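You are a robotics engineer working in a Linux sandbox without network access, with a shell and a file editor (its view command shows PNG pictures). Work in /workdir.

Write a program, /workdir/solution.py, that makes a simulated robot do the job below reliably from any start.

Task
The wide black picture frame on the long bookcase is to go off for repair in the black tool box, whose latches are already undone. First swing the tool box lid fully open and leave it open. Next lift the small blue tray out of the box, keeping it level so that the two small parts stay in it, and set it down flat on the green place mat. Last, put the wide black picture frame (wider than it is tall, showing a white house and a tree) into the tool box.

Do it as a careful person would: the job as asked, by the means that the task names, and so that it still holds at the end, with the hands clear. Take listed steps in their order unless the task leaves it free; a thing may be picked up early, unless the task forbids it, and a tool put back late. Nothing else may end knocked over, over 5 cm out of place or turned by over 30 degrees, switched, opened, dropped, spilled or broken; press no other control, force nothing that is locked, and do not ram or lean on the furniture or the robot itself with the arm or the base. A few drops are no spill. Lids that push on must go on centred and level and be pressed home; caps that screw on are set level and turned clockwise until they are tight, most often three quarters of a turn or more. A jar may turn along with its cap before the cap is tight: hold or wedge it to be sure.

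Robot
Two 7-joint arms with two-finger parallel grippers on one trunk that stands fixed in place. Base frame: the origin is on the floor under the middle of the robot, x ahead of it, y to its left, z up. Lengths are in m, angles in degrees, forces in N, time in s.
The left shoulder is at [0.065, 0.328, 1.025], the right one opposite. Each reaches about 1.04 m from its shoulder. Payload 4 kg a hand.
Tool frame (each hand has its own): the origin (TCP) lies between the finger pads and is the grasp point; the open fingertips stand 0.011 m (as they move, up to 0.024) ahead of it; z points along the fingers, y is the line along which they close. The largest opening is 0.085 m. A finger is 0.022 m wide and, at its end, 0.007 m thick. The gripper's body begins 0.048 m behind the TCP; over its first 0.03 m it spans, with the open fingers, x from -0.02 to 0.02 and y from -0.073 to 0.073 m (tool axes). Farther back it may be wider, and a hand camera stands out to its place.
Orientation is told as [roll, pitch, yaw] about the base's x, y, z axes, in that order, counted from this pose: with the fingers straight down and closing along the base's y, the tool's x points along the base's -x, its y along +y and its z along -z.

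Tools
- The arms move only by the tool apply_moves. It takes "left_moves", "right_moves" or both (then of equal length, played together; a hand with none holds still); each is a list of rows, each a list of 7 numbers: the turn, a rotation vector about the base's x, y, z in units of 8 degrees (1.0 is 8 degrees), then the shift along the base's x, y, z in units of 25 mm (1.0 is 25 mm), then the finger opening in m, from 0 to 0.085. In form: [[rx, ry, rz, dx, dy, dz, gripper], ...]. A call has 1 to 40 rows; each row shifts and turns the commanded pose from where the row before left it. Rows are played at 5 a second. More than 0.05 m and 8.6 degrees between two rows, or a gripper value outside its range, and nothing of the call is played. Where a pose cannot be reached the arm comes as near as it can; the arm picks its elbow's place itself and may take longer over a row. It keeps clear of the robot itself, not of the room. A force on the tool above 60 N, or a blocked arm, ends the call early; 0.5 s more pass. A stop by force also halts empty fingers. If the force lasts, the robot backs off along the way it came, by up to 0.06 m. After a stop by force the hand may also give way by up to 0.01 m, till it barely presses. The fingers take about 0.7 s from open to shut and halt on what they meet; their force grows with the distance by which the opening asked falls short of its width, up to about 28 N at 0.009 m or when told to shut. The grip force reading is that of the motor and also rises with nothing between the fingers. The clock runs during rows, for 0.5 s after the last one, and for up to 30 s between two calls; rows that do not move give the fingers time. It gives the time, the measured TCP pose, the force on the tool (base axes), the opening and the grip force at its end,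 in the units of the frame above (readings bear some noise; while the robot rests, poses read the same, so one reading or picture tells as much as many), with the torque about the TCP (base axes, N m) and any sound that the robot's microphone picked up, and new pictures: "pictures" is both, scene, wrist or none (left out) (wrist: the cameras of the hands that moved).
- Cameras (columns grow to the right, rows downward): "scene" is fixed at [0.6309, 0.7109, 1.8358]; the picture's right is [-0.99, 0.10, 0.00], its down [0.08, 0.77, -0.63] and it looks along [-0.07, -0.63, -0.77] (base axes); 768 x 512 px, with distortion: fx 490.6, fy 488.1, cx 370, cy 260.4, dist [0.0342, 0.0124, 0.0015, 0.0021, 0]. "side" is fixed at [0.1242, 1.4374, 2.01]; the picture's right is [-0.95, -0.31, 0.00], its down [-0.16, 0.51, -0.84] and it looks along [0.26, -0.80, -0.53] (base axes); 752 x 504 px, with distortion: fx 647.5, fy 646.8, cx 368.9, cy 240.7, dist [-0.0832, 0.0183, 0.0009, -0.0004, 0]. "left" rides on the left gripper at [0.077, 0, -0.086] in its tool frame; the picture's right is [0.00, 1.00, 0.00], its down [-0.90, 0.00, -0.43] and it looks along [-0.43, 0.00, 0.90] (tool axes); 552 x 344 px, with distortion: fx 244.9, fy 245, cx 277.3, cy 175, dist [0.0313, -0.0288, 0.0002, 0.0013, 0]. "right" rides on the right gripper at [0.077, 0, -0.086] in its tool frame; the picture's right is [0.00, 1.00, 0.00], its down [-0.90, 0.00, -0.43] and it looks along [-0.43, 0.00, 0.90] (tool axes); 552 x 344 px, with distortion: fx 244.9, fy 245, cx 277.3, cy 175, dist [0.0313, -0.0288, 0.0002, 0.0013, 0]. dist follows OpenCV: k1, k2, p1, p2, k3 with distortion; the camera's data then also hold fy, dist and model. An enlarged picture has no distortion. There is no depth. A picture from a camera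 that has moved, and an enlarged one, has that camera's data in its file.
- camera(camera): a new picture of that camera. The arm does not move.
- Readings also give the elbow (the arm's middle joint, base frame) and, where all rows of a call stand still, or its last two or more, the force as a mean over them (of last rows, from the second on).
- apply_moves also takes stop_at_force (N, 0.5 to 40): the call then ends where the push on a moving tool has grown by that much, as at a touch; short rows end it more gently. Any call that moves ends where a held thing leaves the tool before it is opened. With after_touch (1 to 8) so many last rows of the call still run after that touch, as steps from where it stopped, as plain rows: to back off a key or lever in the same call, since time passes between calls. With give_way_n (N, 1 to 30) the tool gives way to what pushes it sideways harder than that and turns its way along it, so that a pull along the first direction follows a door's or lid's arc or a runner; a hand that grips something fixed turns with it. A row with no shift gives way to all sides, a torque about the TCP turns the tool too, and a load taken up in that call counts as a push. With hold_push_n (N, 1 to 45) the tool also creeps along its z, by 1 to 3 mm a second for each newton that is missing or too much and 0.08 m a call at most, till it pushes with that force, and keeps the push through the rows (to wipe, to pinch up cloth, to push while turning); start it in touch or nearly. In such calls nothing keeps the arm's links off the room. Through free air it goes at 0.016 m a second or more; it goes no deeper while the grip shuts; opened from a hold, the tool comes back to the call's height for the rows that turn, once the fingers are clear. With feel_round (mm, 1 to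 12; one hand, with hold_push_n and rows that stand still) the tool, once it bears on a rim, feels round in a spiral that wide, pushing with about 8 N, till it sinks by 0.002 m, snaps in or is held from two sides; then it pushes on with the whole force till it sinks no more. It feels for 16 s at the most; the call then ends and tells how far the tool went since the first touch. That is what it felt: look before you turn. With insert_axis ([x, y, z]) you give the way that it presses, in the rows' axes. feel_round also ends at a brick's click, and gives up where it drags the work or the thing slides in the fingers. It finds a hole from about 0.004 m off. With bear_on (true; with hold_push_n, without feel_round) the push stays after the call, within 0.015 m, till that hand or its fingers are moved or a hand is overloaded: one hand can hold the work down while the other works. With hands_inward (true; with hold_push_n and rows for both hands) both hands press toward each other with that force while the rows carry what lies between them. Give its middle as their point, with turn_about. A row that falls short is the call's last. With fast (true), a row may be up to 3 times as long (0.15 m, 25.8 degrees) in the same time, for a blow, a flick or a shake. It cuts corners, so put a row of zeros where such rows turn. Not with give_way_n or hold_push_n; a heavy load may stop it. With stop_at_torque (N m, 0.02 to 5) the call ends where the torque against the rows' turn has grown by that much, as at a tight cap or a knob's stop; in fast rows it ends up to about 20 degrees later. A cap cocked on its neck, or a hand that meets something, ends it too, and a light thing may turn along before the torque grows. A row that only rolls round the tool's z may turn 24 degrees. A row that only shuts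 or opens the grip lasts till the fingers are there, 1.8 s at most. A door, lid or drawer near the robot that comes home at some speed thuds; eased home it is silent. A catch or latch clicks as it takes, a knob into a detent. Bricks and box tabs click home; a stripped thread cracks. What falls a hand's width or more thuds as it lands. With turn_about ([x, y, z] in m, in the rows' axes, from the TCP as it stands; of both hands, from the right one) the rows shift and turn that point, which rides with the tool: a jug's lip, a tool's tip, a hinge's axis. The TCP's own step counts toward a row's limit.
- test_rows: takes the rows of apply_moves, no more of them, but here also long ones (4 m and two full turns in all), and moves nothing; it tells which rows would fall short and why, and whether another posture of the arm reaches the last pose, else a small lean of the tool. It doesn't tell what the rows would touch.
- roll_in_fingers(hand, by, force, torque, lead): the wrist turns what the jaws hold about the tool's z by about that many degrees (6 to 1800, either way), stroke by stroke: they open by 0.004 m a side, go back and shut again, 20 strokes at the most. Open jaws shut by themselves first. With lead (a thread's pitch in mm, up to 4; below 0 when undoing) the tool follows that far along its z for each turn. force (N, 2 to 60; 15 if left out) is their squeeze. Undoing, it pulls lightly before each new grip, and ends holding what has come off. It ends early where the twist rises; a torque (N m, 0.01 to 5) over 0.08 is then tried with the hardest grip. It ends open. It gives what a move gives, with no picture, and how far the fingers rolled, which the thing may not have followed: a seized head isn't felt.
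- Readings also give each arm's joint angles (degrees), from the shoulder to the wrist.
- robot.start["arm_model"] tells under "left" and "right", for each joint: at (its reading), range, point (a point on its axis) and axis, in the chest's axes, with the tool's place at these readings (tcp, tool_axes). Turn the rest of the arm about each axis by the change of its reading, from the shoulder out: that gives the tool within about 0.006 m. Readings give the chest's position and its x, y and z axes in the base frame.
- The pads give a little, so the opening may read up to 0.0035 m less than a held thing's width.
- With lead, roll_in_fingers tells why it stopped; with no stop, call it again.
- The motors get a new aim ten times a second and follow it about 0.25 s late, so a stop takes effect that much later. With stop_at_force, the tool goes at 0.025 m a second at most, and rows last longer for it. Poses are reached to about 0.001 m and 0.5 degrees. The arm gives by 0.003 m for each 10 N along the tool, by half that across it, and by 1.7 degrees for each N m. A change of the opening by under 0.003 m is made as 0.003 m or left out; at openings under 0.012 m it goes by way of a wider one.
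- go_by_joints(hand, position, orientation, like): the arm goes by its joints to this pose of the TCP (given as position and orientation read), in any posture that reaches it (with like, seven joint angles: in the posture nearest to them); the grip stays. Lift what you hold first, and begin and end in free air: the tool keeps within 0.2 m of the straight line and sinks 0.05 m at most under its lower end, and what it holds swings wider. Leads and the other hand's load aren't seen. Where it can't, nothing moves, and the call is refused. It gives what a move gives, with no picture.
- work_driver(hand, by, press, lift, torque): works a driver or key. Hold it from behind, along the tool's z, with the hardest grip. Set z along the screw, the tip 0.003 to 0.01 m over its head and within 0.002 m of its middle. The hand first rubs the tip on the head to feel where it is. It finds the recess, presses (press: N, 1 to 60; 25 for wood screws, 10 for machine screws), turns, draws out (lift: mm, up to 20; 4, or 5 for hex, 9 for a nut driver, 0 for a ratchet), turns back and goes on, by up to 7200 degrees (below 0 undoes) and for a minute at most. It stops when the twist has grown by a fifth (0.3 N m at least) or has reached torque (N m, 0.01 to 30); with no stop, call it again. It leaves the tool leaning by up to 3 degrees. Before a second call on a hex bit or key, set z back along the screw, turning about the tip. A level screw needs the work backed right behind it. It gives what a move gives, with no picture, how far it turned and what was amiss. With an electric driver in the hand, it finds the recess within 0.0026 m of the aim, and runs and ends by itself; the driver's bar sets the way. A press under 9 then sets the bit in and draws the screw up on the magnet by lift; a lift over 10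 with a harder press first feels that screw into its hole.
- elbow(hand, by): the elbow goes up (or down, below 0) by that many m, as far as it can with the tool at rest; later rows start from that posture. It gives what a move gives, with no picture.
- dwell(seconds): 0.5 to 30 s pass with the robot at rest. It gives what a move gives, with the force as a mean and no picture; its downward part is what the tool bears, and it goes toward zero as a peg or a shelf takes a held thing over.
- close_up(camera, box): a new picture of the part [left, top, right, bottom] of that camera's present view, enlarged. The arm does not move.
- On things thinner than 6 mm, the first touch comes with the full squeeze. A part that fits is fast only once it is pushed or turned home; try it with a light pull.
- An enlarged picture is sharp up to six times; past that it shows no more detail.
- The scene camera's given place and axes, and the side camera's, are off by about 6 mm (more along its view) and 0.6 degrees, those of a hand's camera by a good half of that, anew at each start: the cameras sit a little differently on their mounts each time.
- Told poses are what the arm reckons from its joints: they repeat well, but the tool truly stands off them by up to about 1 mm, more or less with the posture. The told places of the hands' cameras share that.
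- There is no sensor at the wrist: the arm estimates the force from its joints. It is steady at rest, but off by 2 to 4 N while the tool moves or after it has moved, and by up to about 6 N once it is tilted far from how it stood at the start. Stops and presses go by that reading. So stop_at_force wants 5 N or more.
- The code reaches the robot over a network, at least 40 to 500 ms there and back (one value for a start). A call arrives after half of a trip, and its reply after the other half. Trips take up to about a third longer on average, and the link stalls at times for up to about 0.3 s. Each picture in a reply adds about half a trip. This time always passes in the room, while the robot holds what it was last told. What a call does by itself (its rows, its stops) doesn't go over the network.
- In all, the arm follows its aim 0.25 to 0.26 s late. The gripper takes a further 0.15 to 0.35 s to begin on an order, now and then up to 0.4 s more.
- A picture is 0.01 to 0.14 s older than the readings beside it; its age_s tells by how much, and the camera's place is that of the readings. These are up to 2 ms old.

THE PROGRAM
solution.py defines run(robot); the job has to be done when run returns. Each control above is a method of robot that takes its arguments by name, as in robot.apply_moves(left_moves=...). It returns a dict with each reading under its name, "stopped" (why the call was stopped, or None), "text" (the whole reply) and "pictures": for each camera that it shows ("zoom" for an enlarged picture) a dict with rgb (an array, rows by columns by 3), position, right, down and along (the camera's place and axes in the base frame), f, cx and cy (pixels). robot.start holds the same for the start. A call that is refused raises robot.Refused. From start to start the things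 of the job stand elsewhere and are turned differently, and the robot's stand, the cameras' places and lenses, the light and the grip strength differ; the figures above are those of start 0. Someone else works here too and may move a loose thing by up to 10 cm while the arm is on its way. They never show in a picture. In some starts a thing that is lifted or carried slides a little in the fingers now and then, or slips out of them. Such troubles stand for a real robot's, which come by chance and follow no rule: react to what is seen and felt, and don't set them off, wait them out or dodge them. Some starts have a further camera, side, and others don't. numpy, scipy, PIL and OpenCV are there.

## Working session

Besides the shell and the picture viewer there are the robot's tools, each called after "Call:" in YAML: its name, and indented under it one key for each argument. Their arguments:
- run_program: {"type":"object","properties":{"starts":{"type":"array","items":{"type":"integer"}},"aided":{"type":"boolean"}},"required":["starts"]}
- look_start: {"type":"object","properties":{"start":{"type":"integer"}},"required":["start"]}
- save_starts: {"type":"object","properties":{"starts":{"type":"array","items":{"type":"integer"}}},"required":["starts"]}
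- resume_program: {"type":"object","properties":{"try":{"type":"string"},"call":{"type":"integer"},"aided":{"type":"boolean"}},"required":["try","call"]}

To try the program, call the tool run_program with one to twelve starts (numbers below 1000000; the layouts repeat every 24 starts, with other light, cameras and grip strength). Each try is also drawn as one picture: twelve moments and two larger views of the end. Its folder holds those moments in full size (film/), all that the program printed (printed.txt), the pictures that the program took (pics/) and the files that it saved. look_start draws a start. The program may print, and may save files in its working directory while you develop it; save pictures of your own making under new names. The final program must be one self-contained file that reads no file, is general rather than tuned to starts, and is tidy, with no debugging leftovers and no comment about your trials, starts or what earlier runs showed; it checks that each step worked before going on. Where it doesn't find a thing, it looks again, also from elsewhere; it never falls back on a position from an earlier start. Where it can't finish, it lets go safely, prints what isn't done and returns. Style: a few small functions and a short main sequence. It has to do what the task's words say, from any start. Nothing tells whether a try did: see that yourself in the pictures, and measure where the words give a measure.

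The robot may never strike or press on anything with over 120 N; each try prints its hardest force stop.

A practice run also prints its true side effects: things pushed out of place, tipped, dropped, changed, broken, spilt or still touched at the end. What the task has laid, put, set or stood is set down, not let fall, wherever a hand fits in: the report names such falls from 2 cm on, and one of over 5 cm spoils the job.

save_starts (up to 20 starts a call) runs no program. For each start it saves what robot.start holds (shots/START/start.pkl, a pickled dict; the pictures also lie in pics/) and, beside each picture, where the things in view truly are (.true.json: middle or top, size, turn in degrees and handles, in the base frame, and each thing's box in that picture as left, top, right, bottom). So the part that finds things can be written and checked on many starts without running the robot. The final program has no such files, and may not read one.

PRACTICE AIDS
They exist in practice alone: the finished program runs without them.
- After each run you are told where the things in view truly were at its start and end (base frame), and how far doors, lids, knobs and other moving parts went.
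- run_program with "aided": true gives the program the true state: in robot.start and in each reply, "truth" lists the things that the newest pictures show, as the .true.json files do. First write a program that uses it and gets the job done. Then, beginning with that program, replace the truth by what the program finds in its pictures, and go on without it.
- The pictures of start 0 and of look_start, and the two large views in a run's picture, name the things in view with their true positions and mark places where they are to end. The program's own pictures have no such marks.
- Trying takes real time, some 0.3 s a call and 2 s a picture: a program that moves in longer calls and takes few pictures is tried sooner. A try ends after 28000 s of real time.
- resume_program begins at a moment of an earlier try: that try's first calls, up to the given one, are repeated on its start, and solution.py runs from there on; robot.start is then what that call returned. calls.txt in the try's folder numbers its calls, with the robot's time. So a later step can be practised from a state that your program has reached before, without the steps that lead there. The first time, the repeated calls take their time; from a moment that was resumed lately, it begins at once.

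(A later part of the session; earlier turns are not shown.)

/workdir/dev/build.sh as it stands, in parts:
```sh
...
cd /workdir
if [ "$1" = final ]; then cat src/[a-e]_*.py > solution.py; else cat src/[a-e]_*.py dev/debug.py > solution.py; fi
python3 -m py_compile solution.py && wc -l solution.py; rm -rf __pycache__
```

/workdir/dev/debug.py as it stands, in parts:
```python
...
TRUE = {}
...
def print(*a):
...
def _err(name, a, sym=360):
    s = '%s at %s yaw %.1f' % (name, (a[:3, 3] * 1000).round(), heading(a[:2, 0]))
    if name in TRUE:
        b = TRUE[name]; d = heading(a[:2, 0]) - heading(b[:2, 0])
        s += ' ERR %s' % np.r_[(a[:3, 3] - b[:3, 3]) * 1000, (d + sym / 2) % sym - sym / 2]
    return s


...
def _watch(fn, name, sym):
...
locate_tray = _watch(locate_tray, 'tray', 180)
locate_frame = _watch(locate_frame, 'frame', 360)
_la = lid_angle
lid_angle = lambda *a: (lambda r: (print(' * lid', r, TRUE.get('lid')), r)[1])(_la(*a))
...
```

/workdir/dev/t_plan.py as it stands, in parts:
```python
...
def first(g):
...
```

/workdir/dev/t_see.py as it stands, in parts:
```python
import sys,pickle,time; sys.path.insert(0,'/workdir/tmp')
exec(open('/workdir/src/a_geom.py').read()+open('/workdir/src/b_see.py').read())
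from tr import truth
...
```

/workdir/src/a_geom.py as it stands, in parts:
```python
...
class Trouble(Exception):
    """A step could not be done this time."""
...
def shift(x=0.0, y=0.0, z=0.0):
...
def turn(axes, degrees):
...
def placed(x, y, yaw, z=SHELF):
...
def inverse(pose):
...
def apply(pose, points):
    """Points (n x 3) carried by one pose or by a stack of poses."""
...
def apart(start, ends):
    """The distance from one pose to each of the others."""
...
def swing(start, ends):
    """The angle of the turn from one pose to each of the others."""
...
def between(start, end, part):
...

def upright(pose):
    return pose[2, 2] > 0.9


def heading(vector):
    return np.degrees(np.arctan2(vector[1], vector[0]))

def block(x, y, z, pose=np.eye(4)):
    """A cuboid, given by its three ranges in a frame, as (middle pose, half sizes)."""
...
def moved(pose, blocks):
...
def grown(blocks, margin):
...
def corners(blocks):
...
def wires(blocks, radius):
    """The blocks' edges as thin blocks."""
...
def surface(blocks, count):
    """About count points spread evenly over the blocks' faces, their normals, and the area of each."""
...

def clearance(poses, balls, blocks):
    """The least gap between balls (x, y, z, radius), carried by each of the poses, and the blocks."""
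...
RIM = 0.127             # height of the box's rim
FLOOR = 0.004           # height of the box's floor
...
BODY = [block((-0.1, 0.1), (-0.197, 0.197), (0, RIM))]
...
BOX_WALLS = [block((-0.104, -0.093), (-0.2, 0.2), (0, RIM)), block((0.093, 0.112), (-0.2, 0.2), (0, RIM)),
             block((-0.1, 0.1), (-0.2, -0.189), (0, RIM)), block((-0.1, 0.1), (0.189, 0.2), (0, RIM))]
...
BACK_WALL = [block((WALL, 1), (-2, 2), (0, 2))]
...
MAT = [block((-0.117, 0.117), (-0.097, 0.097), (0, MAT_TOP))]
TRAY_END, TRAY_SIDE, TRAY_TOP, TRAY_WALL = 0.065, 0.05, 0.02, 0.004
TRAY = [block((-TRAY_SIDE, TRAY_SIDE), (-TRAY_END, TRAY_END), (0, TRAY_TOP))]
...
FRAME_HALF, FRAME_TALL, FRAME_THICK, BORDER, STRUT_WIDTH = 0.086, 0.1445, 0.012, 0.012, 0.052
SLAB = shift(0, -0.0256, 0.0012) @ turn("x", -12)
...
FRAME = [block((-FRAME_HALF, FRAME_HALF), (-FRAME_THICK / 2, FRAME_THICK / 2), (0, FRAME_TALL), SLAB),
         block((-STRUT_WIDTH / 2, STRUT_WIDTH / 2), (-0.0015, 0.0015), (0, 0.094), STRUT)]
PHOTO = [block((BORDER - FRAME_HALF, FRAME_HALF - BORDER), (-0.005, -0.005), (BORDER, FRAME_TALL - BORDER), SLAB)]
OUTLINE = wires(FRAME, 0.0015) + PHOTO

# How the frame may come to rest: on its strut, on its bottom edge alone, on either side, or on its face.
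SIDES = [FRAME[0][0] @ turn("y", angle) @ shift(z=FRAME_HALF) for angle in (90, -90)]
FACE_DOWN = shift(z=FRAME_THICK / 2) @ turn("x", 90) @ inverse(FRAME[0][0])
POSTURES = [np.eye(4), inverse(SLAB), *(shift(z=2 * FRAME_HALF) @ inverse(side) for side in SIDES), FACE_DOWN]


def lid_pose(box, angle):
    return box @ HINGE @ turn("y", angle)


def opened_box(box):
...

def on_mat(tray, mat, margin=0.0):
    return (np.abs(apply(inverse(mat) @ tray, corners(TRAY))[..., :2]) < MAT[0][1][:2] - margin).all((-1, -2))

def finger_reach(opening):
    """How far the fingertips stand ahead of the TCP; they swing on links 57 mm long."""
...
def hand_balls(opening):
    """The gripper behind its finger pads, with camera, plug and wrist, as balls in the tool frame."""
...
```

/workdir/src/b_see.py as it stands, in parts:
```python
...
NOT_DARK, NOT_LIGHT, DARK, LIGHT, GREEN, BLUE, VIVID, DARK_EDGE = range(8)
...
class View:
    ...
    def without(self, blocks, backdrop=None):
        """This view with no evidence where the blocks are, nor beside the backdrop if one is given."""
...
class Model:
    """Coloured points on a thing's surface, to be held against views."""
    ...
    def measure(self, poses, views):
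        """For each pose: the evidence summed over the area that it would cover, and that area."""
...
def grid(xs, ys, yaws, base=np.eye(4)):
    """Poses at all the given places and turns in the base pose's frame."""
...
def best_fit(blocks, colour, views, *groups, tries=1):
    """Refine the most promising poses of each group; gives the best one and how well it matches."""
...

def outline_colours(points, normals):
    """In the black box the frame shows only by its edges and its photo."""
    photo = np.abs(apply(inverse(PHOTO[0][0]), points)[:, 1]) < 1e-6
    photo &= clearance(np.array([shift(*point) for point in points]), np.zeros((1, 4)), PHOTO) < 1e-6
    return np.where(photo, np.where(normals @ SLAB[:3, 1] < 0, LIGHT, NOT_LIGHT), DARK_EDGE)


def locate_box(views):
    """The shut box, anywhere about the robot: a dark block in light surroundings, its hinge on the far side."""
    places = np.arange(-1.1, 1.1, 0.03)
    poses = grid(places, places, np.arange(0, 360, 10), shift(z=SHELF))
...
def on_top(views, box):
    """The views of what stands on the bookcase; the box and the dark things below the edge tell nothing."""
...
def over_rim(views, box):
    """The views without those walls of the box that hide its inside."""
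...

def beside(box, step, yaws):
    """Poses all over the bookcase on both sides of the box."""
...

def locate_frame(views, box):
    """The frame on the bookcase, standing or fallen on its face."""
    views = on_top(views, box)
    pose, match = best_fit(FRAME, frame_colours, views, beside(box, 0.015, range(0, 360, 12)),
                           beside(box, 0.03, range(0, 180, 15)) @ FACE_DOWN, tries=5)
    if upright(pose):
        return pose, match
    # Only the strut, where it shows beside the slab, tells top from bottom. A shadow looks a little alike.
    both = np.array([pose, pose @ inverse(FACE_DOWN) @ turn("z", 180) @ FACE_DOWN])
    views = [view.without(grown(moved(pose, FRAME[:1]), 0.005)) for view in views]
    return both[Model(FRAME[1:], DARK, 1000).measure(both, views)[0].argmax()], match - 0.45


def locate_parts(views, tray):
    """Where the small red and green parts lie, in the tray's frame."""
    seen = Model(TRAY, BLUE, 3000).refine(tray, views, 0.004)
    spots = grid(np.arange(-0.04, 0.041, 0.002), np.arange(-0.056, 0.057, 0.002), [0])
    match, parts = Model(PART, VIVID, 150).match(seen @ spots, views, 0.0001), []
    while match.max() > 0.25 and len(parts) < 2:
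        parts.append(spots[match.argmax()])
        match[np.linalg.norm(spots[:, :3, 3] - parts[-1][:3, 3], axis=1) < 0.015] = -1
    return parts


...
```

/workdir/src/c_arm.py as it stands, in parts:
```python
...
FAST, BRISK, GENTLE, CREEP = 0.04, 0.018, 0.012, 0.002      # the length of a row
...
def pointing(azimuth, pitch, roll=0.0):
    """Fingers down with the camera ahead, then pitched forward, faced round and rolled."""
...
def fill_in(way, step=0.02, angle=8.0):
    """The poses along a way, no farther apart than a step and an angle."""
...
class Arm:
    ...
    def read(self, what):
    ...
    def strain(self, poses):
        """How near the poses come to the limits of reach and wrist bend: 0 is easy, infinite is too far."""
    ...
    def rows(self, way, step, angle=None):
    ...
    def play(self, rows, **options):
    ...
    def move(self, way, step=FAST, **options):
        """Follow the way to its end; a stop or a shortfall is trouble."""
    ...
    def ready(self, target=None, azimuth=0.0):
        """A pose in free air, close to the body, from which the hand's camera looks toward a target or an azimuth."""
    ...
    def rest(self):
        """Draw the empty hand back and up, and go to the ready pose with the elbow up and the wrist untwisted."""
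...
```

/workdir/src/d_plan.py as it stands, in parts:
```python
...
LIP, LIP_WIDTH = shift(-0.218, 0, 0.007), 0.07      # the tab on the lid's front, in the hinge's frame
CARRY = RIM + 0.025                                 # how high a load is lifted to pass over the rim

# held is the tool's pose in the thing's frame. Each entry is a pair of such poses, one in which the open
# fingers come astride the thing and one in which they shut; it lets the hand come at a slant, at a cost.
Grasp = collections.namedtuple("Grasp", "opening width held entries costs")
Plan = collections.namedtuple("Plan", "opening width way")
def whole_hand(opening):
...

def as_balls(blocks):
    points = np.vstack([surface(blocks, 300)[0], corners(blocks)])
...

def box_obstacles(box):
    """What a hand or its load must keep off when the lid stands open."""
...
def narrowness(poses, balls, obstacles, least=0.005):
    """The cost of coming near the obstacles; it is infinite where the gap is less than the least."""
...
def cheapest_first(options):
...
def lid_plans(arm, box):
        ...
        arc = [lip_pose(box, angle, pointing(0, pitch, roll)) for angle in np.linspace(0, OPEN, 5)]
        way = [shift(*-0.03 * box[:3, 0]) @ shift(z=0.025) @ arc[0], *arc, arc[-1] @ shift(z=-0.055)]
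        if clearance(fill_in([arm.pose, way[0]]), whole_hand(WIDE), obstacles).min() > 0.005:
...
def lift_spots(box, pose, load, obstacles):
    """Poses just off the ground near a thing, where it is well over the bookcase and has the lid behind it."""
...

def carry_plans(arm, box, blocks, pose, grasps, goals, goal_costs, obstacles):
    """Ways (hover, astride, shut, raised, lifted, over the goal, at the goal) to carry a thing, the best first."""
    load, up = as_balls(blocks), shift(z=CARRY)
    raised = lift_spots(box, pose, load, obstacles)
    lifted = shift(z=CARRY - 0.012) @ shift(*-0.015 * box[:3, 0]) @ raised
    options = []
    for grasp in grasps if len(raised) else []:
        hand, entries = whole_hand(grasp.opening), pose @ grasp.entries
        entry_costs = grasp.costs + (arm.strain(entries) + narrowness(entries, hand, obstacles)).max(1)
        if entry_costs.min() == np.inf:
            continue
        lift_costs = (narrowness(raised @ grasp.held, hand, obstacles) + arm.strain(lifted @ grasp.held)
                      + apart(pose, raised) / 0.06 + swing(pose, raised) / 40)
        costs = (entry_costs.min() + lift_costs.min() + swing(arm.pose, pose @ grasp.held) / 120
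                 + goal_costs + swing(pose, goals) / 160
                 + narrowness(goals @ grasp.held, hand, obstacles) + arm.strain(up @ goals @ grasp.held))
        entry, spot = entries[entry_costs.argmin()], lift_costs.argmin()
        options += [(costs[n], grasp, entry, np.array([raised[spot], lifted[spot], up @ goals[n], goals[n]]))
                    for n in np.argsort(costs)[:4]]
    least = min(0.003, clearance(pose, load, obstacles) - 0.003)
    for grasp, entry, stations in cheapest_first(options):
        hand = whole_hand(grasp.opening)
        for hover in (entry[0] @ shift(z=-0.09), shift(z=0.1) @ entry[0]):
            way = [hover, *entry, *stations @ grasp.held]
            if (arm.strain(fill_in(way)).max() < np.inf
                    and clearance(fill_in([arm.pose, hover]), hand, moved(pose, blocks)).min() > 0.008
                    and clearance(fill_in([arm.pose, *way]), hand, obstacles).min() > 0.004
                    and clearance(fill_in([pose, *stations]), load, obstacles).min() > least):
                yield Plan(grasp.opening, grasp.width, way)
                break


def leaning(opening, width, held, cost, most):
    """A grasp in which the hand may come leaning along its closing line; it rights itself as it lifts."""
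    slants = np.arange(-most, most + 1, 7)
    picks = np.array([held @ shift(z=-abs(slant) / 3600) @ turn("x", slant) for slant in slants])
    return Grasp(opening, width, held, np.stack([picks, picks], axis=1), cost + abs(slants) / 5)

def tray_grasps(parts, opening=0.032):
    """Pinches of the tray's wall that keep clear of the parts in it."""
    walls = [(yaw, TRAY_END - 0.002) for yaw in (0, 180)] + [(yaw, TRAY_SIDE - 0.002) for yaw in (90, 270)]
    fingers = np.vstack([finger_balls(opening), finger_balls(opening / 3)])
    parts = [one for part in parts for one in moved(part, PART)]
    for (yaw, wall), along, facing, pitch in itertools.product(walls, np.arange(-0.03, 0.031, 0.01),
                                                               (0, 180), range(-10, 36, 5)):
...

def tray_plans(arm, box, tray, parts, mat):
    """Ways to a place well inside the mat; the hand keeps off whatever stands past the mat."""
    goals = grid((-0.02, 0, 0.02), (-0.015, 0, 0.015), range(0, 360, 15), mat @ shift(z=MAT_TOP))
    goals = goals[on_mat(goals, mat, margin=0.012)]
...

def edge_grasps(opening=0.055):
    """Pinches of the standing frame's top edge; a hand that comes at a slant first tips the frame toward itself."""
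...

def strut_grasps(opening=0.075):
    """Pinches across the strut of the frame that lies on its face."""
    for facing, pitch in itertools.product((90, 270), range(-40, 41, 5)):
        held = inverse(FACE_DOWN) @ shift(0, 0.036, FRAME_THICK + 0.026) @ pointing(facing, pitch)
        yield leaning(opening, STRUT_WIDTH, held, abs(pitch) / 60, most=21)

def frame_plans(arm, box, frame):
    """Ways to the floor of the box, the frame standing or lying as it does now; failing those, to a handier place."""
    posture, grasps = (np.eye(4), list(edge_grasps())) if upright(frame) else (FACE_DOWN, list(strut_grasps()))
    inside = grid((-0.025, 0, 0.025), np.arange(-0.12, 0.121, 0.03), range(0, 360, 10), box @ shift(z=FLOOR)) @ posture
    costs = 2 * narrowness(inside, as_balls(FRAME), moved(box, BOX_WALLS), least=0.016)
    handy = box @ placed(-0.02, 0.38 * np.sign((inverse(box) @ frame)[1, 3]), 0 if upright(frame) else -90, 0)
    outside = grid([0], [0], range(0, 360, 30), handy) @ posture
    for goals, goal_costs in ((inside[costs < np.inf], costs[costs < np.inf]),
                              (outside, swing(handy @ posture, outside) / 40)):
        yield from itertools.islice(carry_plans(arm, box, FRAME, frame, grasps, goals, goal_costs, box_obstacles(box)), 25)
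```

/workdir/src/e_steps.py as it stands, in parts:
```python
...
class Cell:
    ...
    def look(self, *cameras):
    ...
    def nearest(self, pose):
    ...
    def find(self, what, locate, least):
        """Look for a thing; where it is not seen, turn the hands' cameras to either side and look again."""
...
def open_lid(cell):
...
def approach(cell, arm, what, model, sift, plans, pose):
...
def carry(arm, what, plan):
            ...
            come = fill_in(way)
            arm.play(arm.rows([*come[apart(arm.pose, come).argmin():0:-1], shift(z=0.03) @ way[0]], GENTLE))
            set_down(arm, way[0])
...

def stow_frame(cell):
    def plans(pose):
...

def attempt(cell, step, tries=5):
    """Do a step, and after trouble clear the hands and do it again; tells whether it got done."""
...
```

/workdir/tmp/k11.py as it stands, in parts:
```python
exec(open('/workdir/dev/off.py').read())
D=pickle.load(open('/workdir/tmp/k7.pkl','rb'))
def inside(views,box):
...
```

View /workdir/tmp/k10_a.png

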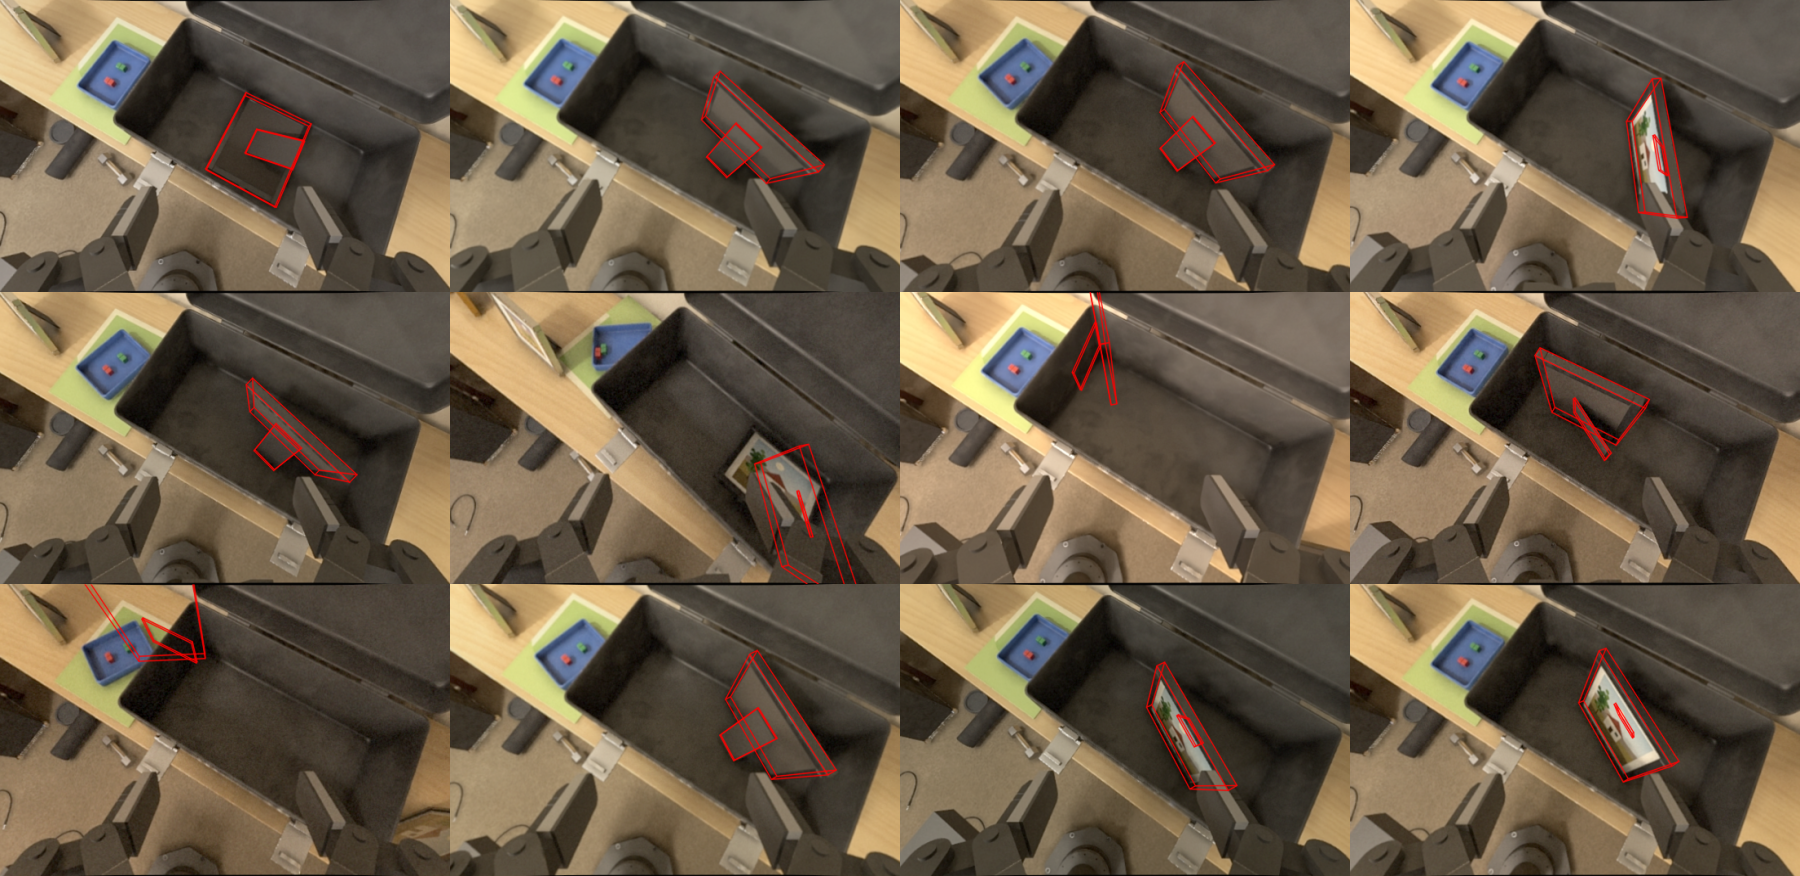

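```bash
cd /workdir && python3 - <<'E'
def sub(p,old,new,n=1):
    s=open(p).read(); assert s.count(old)>=1,(p,old); open(p,'w').write(s.replace(old,new))
def span(p,a,b,new):
    s=open(p).read(); i=s.index(a); j=s.index(b,i) if b else len(s); open(p,'w').write(s[:i]+new+s[j:])
A,B,C,D,E_=['src/'+x for x in ('a_geom.py','b_see.py','c_arm.py','d_plan.py','e_steps.py')]
span(A,"PHOTO = [block(","\n\ndef lid_pose",'''PHOTO = [block((BORDER - FRAME_HALF, FRAME_HALF - BORDER), (-0.005, -0.005), (BORDER, FRAME_TALL - BORDER), SLAB)]
OUTLINE = wires(FRAME, 0.002) + PHOTO
# The middles of the top and side edges, with z pointing out of the slab.
FRAME_EDGES = [SLAB @ shift(z=FRAME_TALL)] + [FRAME[0][0] @ turn("y", side) @ shift(z=FRAME_HALF) for side in (90, -90)]
# How the frame may come to rest: on its strut, on its bottom edge alone, on either side, or on its face.
STANDING, FACE_DOWN = np.eye(4), shift(z=FRAME_THICK / 2) @ turn("x", 90) @ inverse(FRAME[0][0])
POSTURES = [STANDING, inverse(SLAB), *(shift(z=2 * FRAME_HALF) @ inverse(edge) for edge in FRAME_EDGES[1:]), FACE_DOWN]


def posture_of(frame):
    return max(POSTURES, key=lambda posture: posture[2, :3] @ frame[2, :3])
''')
span(A,"def upright(pose)","def heading","")
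span(B,"def outline_colours","\n\ndef locate_box",'''def outline_colours(points, normals):
    """In the black box the frame shows only by its edges and its photo."""
    (middle, half), = PHOTO
    photo = (np.abs(apply(inverse(middle), points)) < half + 1e-6).all(1)
    return np.where(photo, np.where(normals @ SLAB[:3, 1] < 0, LIGHT, NOT_LIGHT), DARK_EDGE)
''')
sub(B,'''def beside(box, step''','''def against_box(views, box):
    """The views of what has the inside of the box behind it, without the box's own edges."""
    return [view.without(moved(box, wires(BODY, 0.008)), grown(opened_box(box), -0.006))
            for view in over_rim(views, box)]


def beside(box, step''')
span(B,"def locate_frame","def locate_parts",'''def locate_frame(views, box):
    """The frame on the bookcase; unless it is plainly standing, its other postures are tried as well."""
    views, spots = on_top(views, box), beside(box, 0.015, range(0, 360, 12))
    pose, match = best_fit(FRAME, frame_colours, views, spots, tries=5)
    if match < 0.65:
        pose, match = best_fit(FRAME, frame_colours, views, pose[None], *(spots @ p for p in POSTURES[1:-1]),
                               beside(box, 0.03, range(0, 180, 15)) @ FACE_DOWN, tries=4)
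    if posture_of(pose) is not FACE_DOWN:
        return pose, match
    # Only the strut, where it shows beside the slab, tells top from bottom. A shadow looks a little alike.
    both = np.array([pose, pose @ inverse(FACE_DOWN) @ turn("z", 180) @ FACE_DOWN])
    views = [view.without(grown(moved(pose, FRAME[:1]), 0.005)) for view in views]
    return both[Model(FRAME[1:], DARK, 1000).measure(both, views)[0].argmax()], match - 0.45


def locate_frame_inside(views, box):
    """The frame on the floor of the box, in any posture."""
    spots = grid(np.arange(-0.06, 0.061, 0.01), np.arange(-0.15, 0.151, 0.01), range(0, 360, 6), shift(z=FLOOR))
    groups = [box @ poses[within(poses, FRAME, BODY)] for poses in (spots @ posture for posture in POSTURES)]
    return best_fit(OUTLINE, outline_colours, against_box(views, box), *groups, tries=4)


''')
span(A,"def on_mat(","def finger_reach",'''def within(poses, blocks, ground, margin=0.0):
    """Whether the blocks at each of the poses lie over the ground, a block about the origin."""
    return (np.abs(apply(poses, corners(blocks))[..., :2]) < ground[0][1][:2] - margin).all((-1, -2))


def on_mat(tray, mat, margin=0.0):
    return within(inverse(mat) @ tray, TRAY, MAT, margin)


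''')
sub(D,"CARRY = RIM + 0.025    ","CARRY = RIM + 0.032    ")
span(D,"def carry_plans","def leaning",'''def carry_plans(arm, box, blocks, pose, grasps, goals, goal_costs, obstacles):
    """Ways (hover, astride, shut, raised, lifted, midway, over the goal, at the goal) for a thing, the best first."""
    load, up = as_balls(blocks), shift(z=CARRY)
    raised = lift_spots(box, pose, load, obstacles)
    lifted = shift(z=CARRY - 0.012) @ drawn_back(box, 0.015) @ raised
    spot_costs = (apart(pose, raised) / 0.06 + swing(pose, raised) / 40
                  + narrowness(raised, load, obstacles) + narrowness(lifted, load, obstacles, least=WIDE_BERTH))
    options = []
    for grasp in grasps if len(raised) else []:
        hand, entries = whole_hand(grasp.opening), pose @ grasp.entries
        entry_costs = grasp.costs + (arm.strain(entries) + narrowness(entries, hand, obstacles)).max(1)
        if entry_costs.min() == np.inf:
            continue
        lift_costs = spot_costs + narrowness(raised @ grasp.held, hand, obstacles) + arm.strain(lifted @ grasp.held)
        costs = (entry_costs.min() + lift_costs.min() + swing(arm.pose, pose @ grasp.held) / 120
                 + goal_costs + swing(pose, goals) / 160
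                 + narrowness(goals @ grasp.held, hand, obstacles) + arm.strain(up @ goals @ grasp.held))
        entry, spot = entries[entry_costs.argmin()], lift_costs.argmin()
        options += [(costs[n], grasp, entry, spot, goals[n]) for n in np.argsort(costs)[:4]]
    least = min(0.003, clearance(pose, load, obstacles) - 0.003)
    for grasp, entry, spot, goal in cheapest_first(options):
        hand, hovers = whole_hand(grasp.opening), (entry[0] @ shift(z=-0.09), shift(z=0.1) @ entry[0])
        for hover, swerve in itertools.product(hovers, (0, 0.025, 0.05)):
            midway = drawn_back(box, swerve) @ between(lifted[spot], up @ goal, 0.6)
            stations = np.array([raised[spot], lifted[spot], midway, up @ goal, goal])
            way, aloft = [hover, *entry, *stations @ grasp.held], fill_in(stations[1:-1])
            if (clearance(aloft, load, obstacles).min() > WIDE_BERTH
                    and clearance(aloft @ grasp.held, hand, obstacles).min() > WIDE_BERTH / 2
                    and arm.strain(fill_in(way)).max() < np.inf
                    and clearance(fill_in([arm.pose, hover]), hand, moved(pose, blocks)).min() > 0.008
                    and clearance(fill_in([arm.pose, *way]), hand, obstacles).min() > 0.004
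                    and clearance(fill_in([pose, *stations]), load, obstacles).min() > least):
                yield Plan(grasp.opening, grasp.width, way)
                break


''')
sub(D,"\n\n# held is","\nWIDE_BERTH = 0.024                                  # the room that a load gets up there, in case it slides\n\n# held is")
sub(D,'''def box_obstacles(box):''','''def drawn_back(box, distance):
    """A shift toward the front of the bookcase."""
    return shift(*-distance * box[:3, 0])


def box_obstacles(box):''')
sub(D,"way = [shift(*-0.03 * box[:3, 0]) @","way = [drawn_back(box, 0.03) @")
sub(D,'''    """Pinches of the tray's wall that keep clear of the parts in it."""
    walls = [(yaw, TRAY_END - 0.002) for yaw in (0, 180)] + [(yaw, TRAY_SIDE - 0.002) for yaw in (90, 270)]
''','''    """Pinches of one of the tray's walls that keep clear of the other walls and of the parts."""
    walls = [(0, TRAY_END, TRAY_SIDE), (180, TRAY_END, TRAY_SIDE), (90, TRAY_SIDE, TRAY_END), (270, TRAY_SIDE, TRAY_END)]
''')
span(D,"    for (yaw, wall), along","\n\ndef tray_plans",'''    for (yaw, out, half), along, facing, pitch in itertools.product(walls, np.arange(-0.03, 0.031, 0.01),
                                                                    (0, 180), range(-10, 36, 5)):
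        height = TRAY_WALL + 0.002 + 0.024 * np.cos(np.radians(pitch)) + 0.011 * abs(np.sin(np.radians(pitch)))
        held = shift(along, out - TRAY_WALL / 2, height) @ pointing(facing, pitch)
        room = half - TRAY_WALL - np.abs(apply(held, fingers[:, :3])[:, 0]).max()
        held = turn("z", yaw) @ held
        if room > 0.01 and clearance(held, fingers, parts) > 0.004:
            yield leaning(opening, TRAY_WALL, held, abs(along) / 0.03 + abs(pitch) / 60, most=14)
''')
span(D,"def edge_grasps","def strut_grasps",'''def edge_grasps(posture, opening=0.055):
    """Pinches of the frame's uppermost edge; a hand that comes at a slant first tips the frame toward itself."""
    edge = max(FRAME_EDGES, key=lambda edge: (posture @ edge)[2, 3])
    tips, ground = np.arange(-32, 33, 8), [y for _, y, z in apply(posture, corners(FRAME)) if z < 0.004]
    feet = [inverse(posture) @ shift(y=min(ground) if tip > 0 else max(ground)) for tip in tips]
    tipped = np.array([foot @ turn("x", tip) @ inverse(foot) for foot, tip in zip(feet, tips)])
    for along, slant, facing in itertools.product((0, 0.025, -0.025, 0.05, -0.05), range(-60, 61, 15), (0, 180)):
        depth = min(0.02, 0.036 * np.cos(np.radians(slant)) - 0.02 * abs(np.sin(np.radians(slant))))
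        held = edge @ shift(along, 0, -depth) @ turn("y", slant) @ pointing(facing, 0)
        entries = np.stack([tipped @ held] * 2, axis=1)
        entries[:, 0, :3, 3] = held[:3, 3]
        if clearance(held, hand_balls(2 * FRAME_THICK), FRAME) > 0.004:
            costs = (along / 0.045) ** 2 + (slant / 48) ** 4 + (tips / 14) ** 2
            yield Grasp(opening, FRAME_THICK, held, entries, costs)


''')
span(D,"def frame_plans",None,'''def frame_plans(arm, box, frame):
    """Ways to the floor of the box; failing those, to a handier place beside it."""
    posture, side = posture_of(frame), (inverse(box) @ frame)[1, 3]
    grasps = list(strut_grasps() if posture is FACE_DOWN else edge_grasps(posture))
    if posture[2, 2] > 0.9:
        posture = STANDING

    def plans(goals, costs):
        goals, costs = goals[costs < np.inf], costs[costs < np.inf]
        return itertools.islice(carry_plans(arm, box, FRAME, frame, grasps, goals, costs, box_obstacles(box)), 25)

    inside = grid((-0.025, 0, 0.025), np.arange(-0.12, 0.121, 0.03), range(0, 360, 10), box @ shift(z=FLOOR)) @ posture
    yield from plans(inside, 2 * narrowness(inside, as_balls(FRAME), moved(box, BOX_WALLS), least=0.016))
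    if abs(side) > 0.2:
        handy = box @ placed(-0.02, np.copysign(0.38, side), -90 if posture is FACE_DOWN else 0, 0)
        outside = grid([0], [0], range(0, 360, 30), handy) @ posture
        yield from plans(outside, swing(handy @ posture, outside) / 40)
''')
sub(D,"shift(0, 0.036, FRAME_THICK","shift(0, 0.036, FRAME_THICK")
sub(E_,"arm.play(arm.rows([*come[apart(arm.pose, come).argmin():0:-1], shift(z=0.03) @ way[0]], GENTLE))",
 "back = [*come[apart(arm.pose, come).argmin():0:-1], shift(z=0.03) @ way[0]]\n            arm.play(arm.rows(back, GENTLE), stop_at_force=15.0)")
span(E_,"def stow_frame","def attempt",'''def frame_in_box(cell):
    """Look into the box from two places; gives the frame's pose there."""
    arm, views = cell.nearest(cell.box), []
    cell.rest()
    azimuth = heading(cell.box[:2, 3] - arm.shoulder[:2])
    for pose in (arm.ready(cell.box), placed(*cell.box[:2, 3], azimuth, 1.21) @ shift(-0.16) @ pointing(0, 36)):
        arm.move([pose])
        views += cell.look(arm.name)
    frame, match = locate_frame_inside(views, cell.box)
    if match < 0.13:
        raise Trouble("the frame is not seen in the box")
    return frame


def stow_frame(cell):
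    open_lid(cell)
    try:
        frame = cell.find("frame", lambda views: locate_frame(views, cell.box), 0.1)
        model, sift = Model(FRAME, frame_colours, 5000), on_top
    except Trouble:         # if it has fallen into the box, it is taken up again and set down properly
        frame, model, sift = frame_in_box(cell), Model(OUTLINE, outline_colours, 5000), against_box
        cell.rest()
    arm = cell.nearest(frame)
    arm.move([arm.ready(frame)])
    carry(arm, "frame", approach(cell, arm, "frame", model, sift, lambda pose: frame_plans(arm, cell.box, pose), frame))
    frame_in_box(cell)


''')
sub('dev/debug.py',"locate_frame = _watch(locate_frame, 'frame', 360)","locate_frame = _watch(locate_frame, 'frame', 360)\nlocate_frame_inside = _watch(locate_frame_inside, 'frame', 360)")
sub('dev/debug.py',"    if name in TRUE:\n","    if name == 'frame': s += ' posture %d' % [p is posture_of(a) for p in POSTURES].index(True)\n    if name in TRUE:\n")
E
dev/build.sh; cat > tmp/k12.py <<'E'
exec(open('/workdir/dev/off.py').read())
D=pickle.load(open('/workdir/tmp/k7.pkl','rb'))
def show(tag,t,p,m,t0):
    k=[P is posture_of(p) for P in POSTURES].index(True); c=apply(p,np.array([[0,0,0.072]]))[0]
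    return '%s ->%d err %s %.2f %.0fs'%(tag,k,((c-t['centre'])*1000).round(),m,time.time()-t0)
for run,arm,L in D[int(sys.argv[1])::2]:
    box=L[-1]['T']['box']@shift(0.002,-0.002); t=L[-1]['T']['frame_t']; t0=time.time()
    a=show('in',t,*locate_frame_inside([views(l,arm)[0] for l in L[-2:]],box),t0); t0=time.time()
    print(run[-3:],t['tilt'],a,show('| shelf',t,*locate_frame(views(L[0]),box),t0),flush=True)
E
(python3 tmp/k12.py 0 > tmp/k12a.txt &  python3 tmp/k12.py 1 > tmp/k12b.txt; wait); sort tmp/k12a.txt tmp/k12b.txt
```

```text
1096 solution.py
120 102 in ->4 err [-3.  1.  0.] 0.32 12s | shelf ->3 err [  84. -154.   66.] 0.24 61s
121 12 in ->1 err [2. 4. 1.] 0.26 11s | shelf ->4 err [180. -28. -62.] -0.35 55s
122 12 in ->1 err [ 4. -9.  1.] 0.25 11s | shelf ->2 err [ 131. -138.    8.] 0.26 51s
123 12 in ->1 err [-6.  1.  1.] 0.37 15s | shelf ->2 err [ 121. -105.    8.] 0.25 53s
124 0 in ->0 err [-3.  1.  0.] 0.22 11s | shelf ->2 err [160. -80.  10.] 0.10 61s
125 98 in ->1 err [-24. -31.  54.] 0.34 14s | shelf ->3 err [113. -59.  61.] 0.42 55s
126 90 in ->2 err [166. 448.   4.] -0.04 15s | shelf ->3 err [1. 1. 0.] 0.37 50s
127 90 in ->3 err [-2. -3.  0.] 0.32 8s | shelf ->3 err [-172.  713.   -4.] 0.00 50s
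128 12 in ->3 err [187. 529.  16.] 0.06 18s | shelf ->0 err [ 7. -2. -2.] 0.83 12s
130 12 in ->1 err [-2. -1.  1.] 0.19 11s | shelf ->2 err [-63. -72.   8.] 0.00 58s
131 12 in ->1 err [ 1. -2.  1.] 0.27 13s | shelf ->3 err [ 164. -114.    8.] 0.39 53s
133 0 in ->0 err [-2.  1.  0.] 0.41 9s | shelf ->4 err [164. -86. -60.] -0.29 59s
```

```bash
cd /workdir && grep -h "\* frame at" runs/02[23]_*/log.txt runs/01[34]_*/log.txt | grep -o "match [-0-9.]*" | sort -k2 -n | awk '{printf "%s ",$2}'; echo; python3 - <<'E'
def sub(p,old,new,n=1):
    s=open(p).read(); assert s.count(old)>=1,(p,old); open(p,'w').write(s.replace(old,new))
def span(p,a,b,new):
    s=open(p).read(); i=s.index(a); j=s.index(b,i) if b else len(s); open(p,'w').write(s[:i]+new+s[j:])
A,B,C,D,E_=['src/'+x for x in ('a_geom.py','b_see.py','c_arm.py','d_plan.py','e_steps.py')]
span(B,"def locate_frame(","    if posture_of(pose) is not FACE_DOWN",'''def locate_frame(views, box, postures):
    """The frame on the bookcase, in one of the postures."""
    views, groups = on_top(views, box), []
    for posture in postures:
        step, yaws = (0.03, range(0, 180, 15)) if posture is FACE_DOWN else (0.015, range(0, 360, 12))
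        poses = beside(box, step, yaws) @ posture
        groups.append(poses[clearance(poses, as_balls(FRAME, 30), moved(box, BODY + BACK_WALL)) > -0.015])
    pose, match = best_fit(FRAME, frame_colours, views, *groups, tries=5)
''')
span(D,"def as_balls","def drawn_back","")
sub(A,"def clearance(",'''def as_balls(blocks, count=300):
    points = np.vstack([surface(blocks, count)[0], corners(blocks)])
    return np.c_[points, np.zeros(len(points))]


def clearance(''')
span(E_,"def stow_frame","def attempt",'''def find_frame(cell):
    """The frame's pose, and how to follow it. Unless it plainly stands on the bookcase, it may have fallen."""
    frame, match = locate_frame(cell.look(), cell.box, [STANDING])
    if match < 0.5:
        try:
            return frame_in_box(cell), Model(OUTLINE, outline_colours, 5000), against_box
        except Trouble:
            cell.rest()
            frame = cell.find("frame", lambda views: locate_frame(views, cell.box, POSTURES), 0.1)
    return frame, Model(FRAME, frame_colours, 5000), on_top


def stow_frame(cell):
    def plans(pose):
        return frame_plans(arm, cell.box, pose)

    open_lid(cell)
    frame, model, sift = find_frame(cell)
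    cell.rest()
    arm = cell.nearest(frame)
    arm.move([arm.ready(frame)])
    carry(arm, "frame", approach(cell, arm, "frame", model, sift, plans, frame))
    frame_in_box(cell)


''')
E
cat > tmp/k12.py <<'E'
exec(open('/workdir/dev/off.py').read())
D=pickle.load(open('/workdir/tmp/k7.pkl','rb'))
def show(tag,t,p,m,t0):
    k=[P is posture_of(p) for P in POSTURES].index(True); c=apply(p,np.array([[0,0,0.072]]))[0]
    return '%s ->%d err %s %.2f %.0fs'%(tag,k,((c-t['centre'])*1000).round(),m,time.time()-t0)
for run,arm,L in D[int(sys.argv[1])::2]:
    box=L[-1]['T']['box']@shift(0.002,-0.002); t=L[-1]['T']['frame_t']; t0=time.time()
    a=show('standing',t,*locate_frame(views(L[0]),box,[STANDING]),t0); t0=time.time()
    print(run[-3:],t['tilt'],a,show('| shelf',t,*locate_frame(views(L[0]),box,POSTURES),t0) if run[-3:] in('126','128','125','131') else '',flush=True)
E
(python3 tmp/k12.py 0 > tmp/k12a.txt &  python3 tmp/k12.py 1 > tmp/k12b.txt; wait); sort tmp/k12a.txt tmp/k12b.txt
```

```text
-0.40 -0.37 -0.32 -0.30 -0.29 -0.28 -0.26 -0.25 -0.23 -0.23 -0.22 -0.18 -0.17 -0.07 -0.07 -0.07 -0.05 -0.05 -0.05 -0.01 0.05 0.06 0.06 0.06 0.07 0.07 0.08 0.08 0.08 0.09 0.10 0.12 0.12 0.12 0.13 0.13 0.21 0.24 0.26 0.28 0.29 0.30 0.31 0.34 0.36 0.38 0.38 0.39 0.39 0.40 0.41 0.42 0.43 0.43 0.43 0.44 0.48 0.51 0.51 0.52 0.52 0.55 0.55 0.57 0.59 0.61 0.61 0.62 0.64 0.65 0.68 0.69 0.69 0.70 0.71 0.72 0.72 0.74 0.74 0.74 0.74 0.76 0.76 0.76 0.76 0.77 0.77 0.77 0.78 0.78 0.79 0.79 0.80 0.80 0.80 0.80 0.80 0.80 0.80 0.81 0.81 0.81 0.81 0.82 0.82 0.83 0.83 0.84 0.84 0.84 0.85 0.87 0.87 0.87 0.88 0.89 0.90 
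120 102 standing ->0 err [   8. -226.   52.] -0.22 14s 
121 12 standing ->0 err [-142.  762.   -6.] -0.20 12s 
122 12 standing ->0 err [ -12. -189.   -6.] -0.20 13s 
123 12 standing ->0 err [-124.  780.   -6.] -0.16 12s 
124 0 standing ->0 err [-121.  751.   -4.] -0.26 13s 
125 98 standing ->0 err [-19. 796.  47.] -0.15 13s | shelf ->3 err [113. -59.  61.] 0.42 46s
126 90 standing ->0 err [ 12.  16. -14.] 0.09 11s | shelf ->3 err [1. 1. 0.] 0.37 35s
127 90 standing ->0 err [-116.  648.  -18.] -0.14 8s 
128 12 standing ->0 err [ 7. -2. -2.] 0.83 9s | shelf ->1 err [-3. -2.  1.] 0.84 43s
130 12 standing ->0 err [-145.  770.   -6.] -0.17 10s 
131 12 standing ->0 err [  18. -203.   -6.] -0.20 13s | shelf ->3 err [206. -98.   8.] 0.34 57s
133 0 standing ->0 err [-129. -700.   -4.] -0.21 12s 
```

```bash
cd /workdir && (python3 dev/t_plan.py $(seq 0 11) > tmp/k13a.txt 2>&1 & python3 dev/t_plan.py $(seq 12 23) > tmp/k13b.txt 2>&1; wait); cat tmp/k13a.txt tmp/k13b.txt
```

```text
0 lid l t90 | tray t15 0.65 sl12 | frame [ -5. -38.] 37 p[ 63 -37 105] t32 az17 drag0 sl28 -> p[ 68  -5 106] t32 az50 0.58 2.2s
1 lid l t90 | tray t15 0.65 sl12 | frame [ -2. -33.] 71 p[ 66 -32 106] t46 az59 drag0 sl12 -> p[ 68  -5 107] t46 az58 0.05 2.2s
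2 lid l t90 | tray t15 0.65 sl12 | frame [  5. -40.] -24 p[ 73 -39 106] t46 az-36 drag0 sl51 -> p[ 68  -5 107] t46 az58 0.05 1.8s
3 lid l t90 | tray t10 0.31 sl12 | frame [ -2. -29.] 146 p[ 61 -28 106] t46 az-22 drag0 sl12 -> p[ 63  -2 107] t46 az72 0.06 2.2s
4 lid l t90 | tray t15 0.65 sl12 | frame [  4. -40.] -28 p[ 72 -39 106] t46 az-40 drag0 sl28 -> p[ 68  -5 107] t46 az58 0.05 1.5s
5 lid l t90 | tray t20 0.39 sl12 | frame [ -0. -38.] -134 p[ 68 -37 106] t46 az58 drag0 sl12 -> p[ 68  -5 107] t46 az72 0.42 1.5s
6 lid l t90 | tray t10 0.32 sl12 | frame [  4. -46.] -144 p[ 67 -45 106] t46 az48 drag0 sl28 -> p[ 63  -2 107] t46 az72 0.06 1.5s
7 lid l t90 | tray t10 0.42 sl12 | frame [ -9. -40.] 102 p[ 54 -39 105] t32 az82 drag0 sl51 -> p[ 63  -2 106] t32 az60 0.33 1.7s
8 lid l t90 | tray t25 0.46 sl12 | frame [  2. -31.] 138 p[ 73 -24 106] t46 az-30 drag0 sl28 -> p[ 72  -5 107] t46 az72 0.98 1.8s
9 lid l t90 | tray t10 0.21 sl12 | frame [ 11. -45.] 94 p[ 74 -39 106] t46 az-74 drag0 sl51 -> p[ 63   0 107] t46 az72 0.71 2.8s
10 lid l t90 | tray t15 0.50 sl12 | frame [ -2. -36.] -61 p[ 66 -30 106] t46 az-73 drag0 sl12 -> p[ 68   0 107] t46 az58 0.20 2.1s
11 lid l t90 | tray t10 0.20 sl12 | frame [ 12. -35.] 152 p[ 75 -29 106] t46 az-16 drag0 sl126 -> p[ 63   0 107] t46 az72 0.08 2.3s
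12 lid l t90 | tray t20 0.50 sl12 | frame [ 14. -38.] 107 p[ 82 -37 106] t48 az-54 drag19 sl90 -> p[ 68  -5 107] t46 az72 0.42 1.5s
13 lid l t90 | tray t10 0.32 sl12 | frame [ 10. -31.] 156 p[ 73 -30 106] t46 az-12 drag0 sl108 -> p[ 63  -2 107] t46 az72 0.06 1.9s
14 lid l t90 | tray t15 0.65 sl12 | frame [  0. -34.] -177 p[ 68 -34 106] t46 az15 drag0 sl12 -> p[ 68  -5 107] t46 az72 0.42 1.9s
15 lid l t90 | tray t10 0.21 sl12 | frame [ -5. -40.] 164 p[ 58 -34 106] t46 az-4 drag0 sl28 -> p[ 63   0 107] t46 az72 0.08 2.1s
16 lid l t90 | tray t15 0.65 sl12 | frame [ 12. -30.] 122 p[ 80 -29 106] t48 az-39 drag19 sl90 -> p[ 68  -5 107] t46 az72 0.42 1.8s
17 lid l t90 | tray t10 0.21 sl12 | frame [ -7. -38.] 131 p[ 56 -32 106] t46 az-37 drag0 sl51 -> p[ 63   0 107] t46 az72 0.08 2.3s
18 lid l t90 | tray t10 0.31 sl12 | frame [  4. -34.] -40 p[ 67 -33 105] t32 az-60 drag0 sl28 -> p[ 63  -5 106] t32 az50 0.25 2.3s
19 lid l t90 | tray t15 0.50 sl12 | frame [ -4. -31.] -15 p[ 64 -25 106] t46 az-27 drag0 sl28 -> p[ 68   0 107] t46 az58 0.11 2.0s
20 lid r t52 | tray t10 0.80 sl12 | frame [  5. -46.] -2 p[ 19 -83 105] t19 az-85 drag0 sl51 -> p[ 49 -47 106] t19 az7 0.00 2.2s
21 lid l t90 | tray t10 0.21 sl12 | frame [ 11. -41.] 105 p[ 74 -35 106] t46 az-63 drag0 sl76 -> p[ 63   0 107] t46 az72 0.19 2.5s
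22 lid l t90 | tray t15 0.39 sl12 | frame [  8. -44.] -14 p[ 76 -38 106] t46 az-26 drag0 sl76 -> p[ 68   0 107] t46 az58 0.11 1.8s
23 lid l t90 | tray t15 0.50 sl12 | frame [  5. -47.] -63 p[ 73 -41 106] t46 az-75 drag0 sl29 -> p[ 68   0 107] t46 az58 0.54 1.9s
```

```bash
cd /workdir; ls; cat dev/build.sh; wc -l src/*; ls runs | tail -20
```

```text
dev
old
pics
runs
shots
solution.py
src
start0
tmp
#!/bin/bash
cd /workdir
if [ "$1" = final ]; then cat src/[a-e]_*.py > solution.py; else cat src/[a-e]_*.py dev/debug.py > solution.py; fi
python3 -m py_compile solution.py && wc -l solution.py; rm -rf __pycache__
  219 src/a_geom.py
  235 src/b_see.py
  113 src/c_arm.py
  181 src/d_plan.py
  251 src/e_steps.py
  999 total
022_start107
022_start108
022_start110
022_start112
022_start116
022_start119
022_start98
022_start99
023_start120
023_start121
023_start122
023_start123
023_start124
023_start125
023_start126
023_start127
023_start128
023_start130
023_start131
023_start133
```

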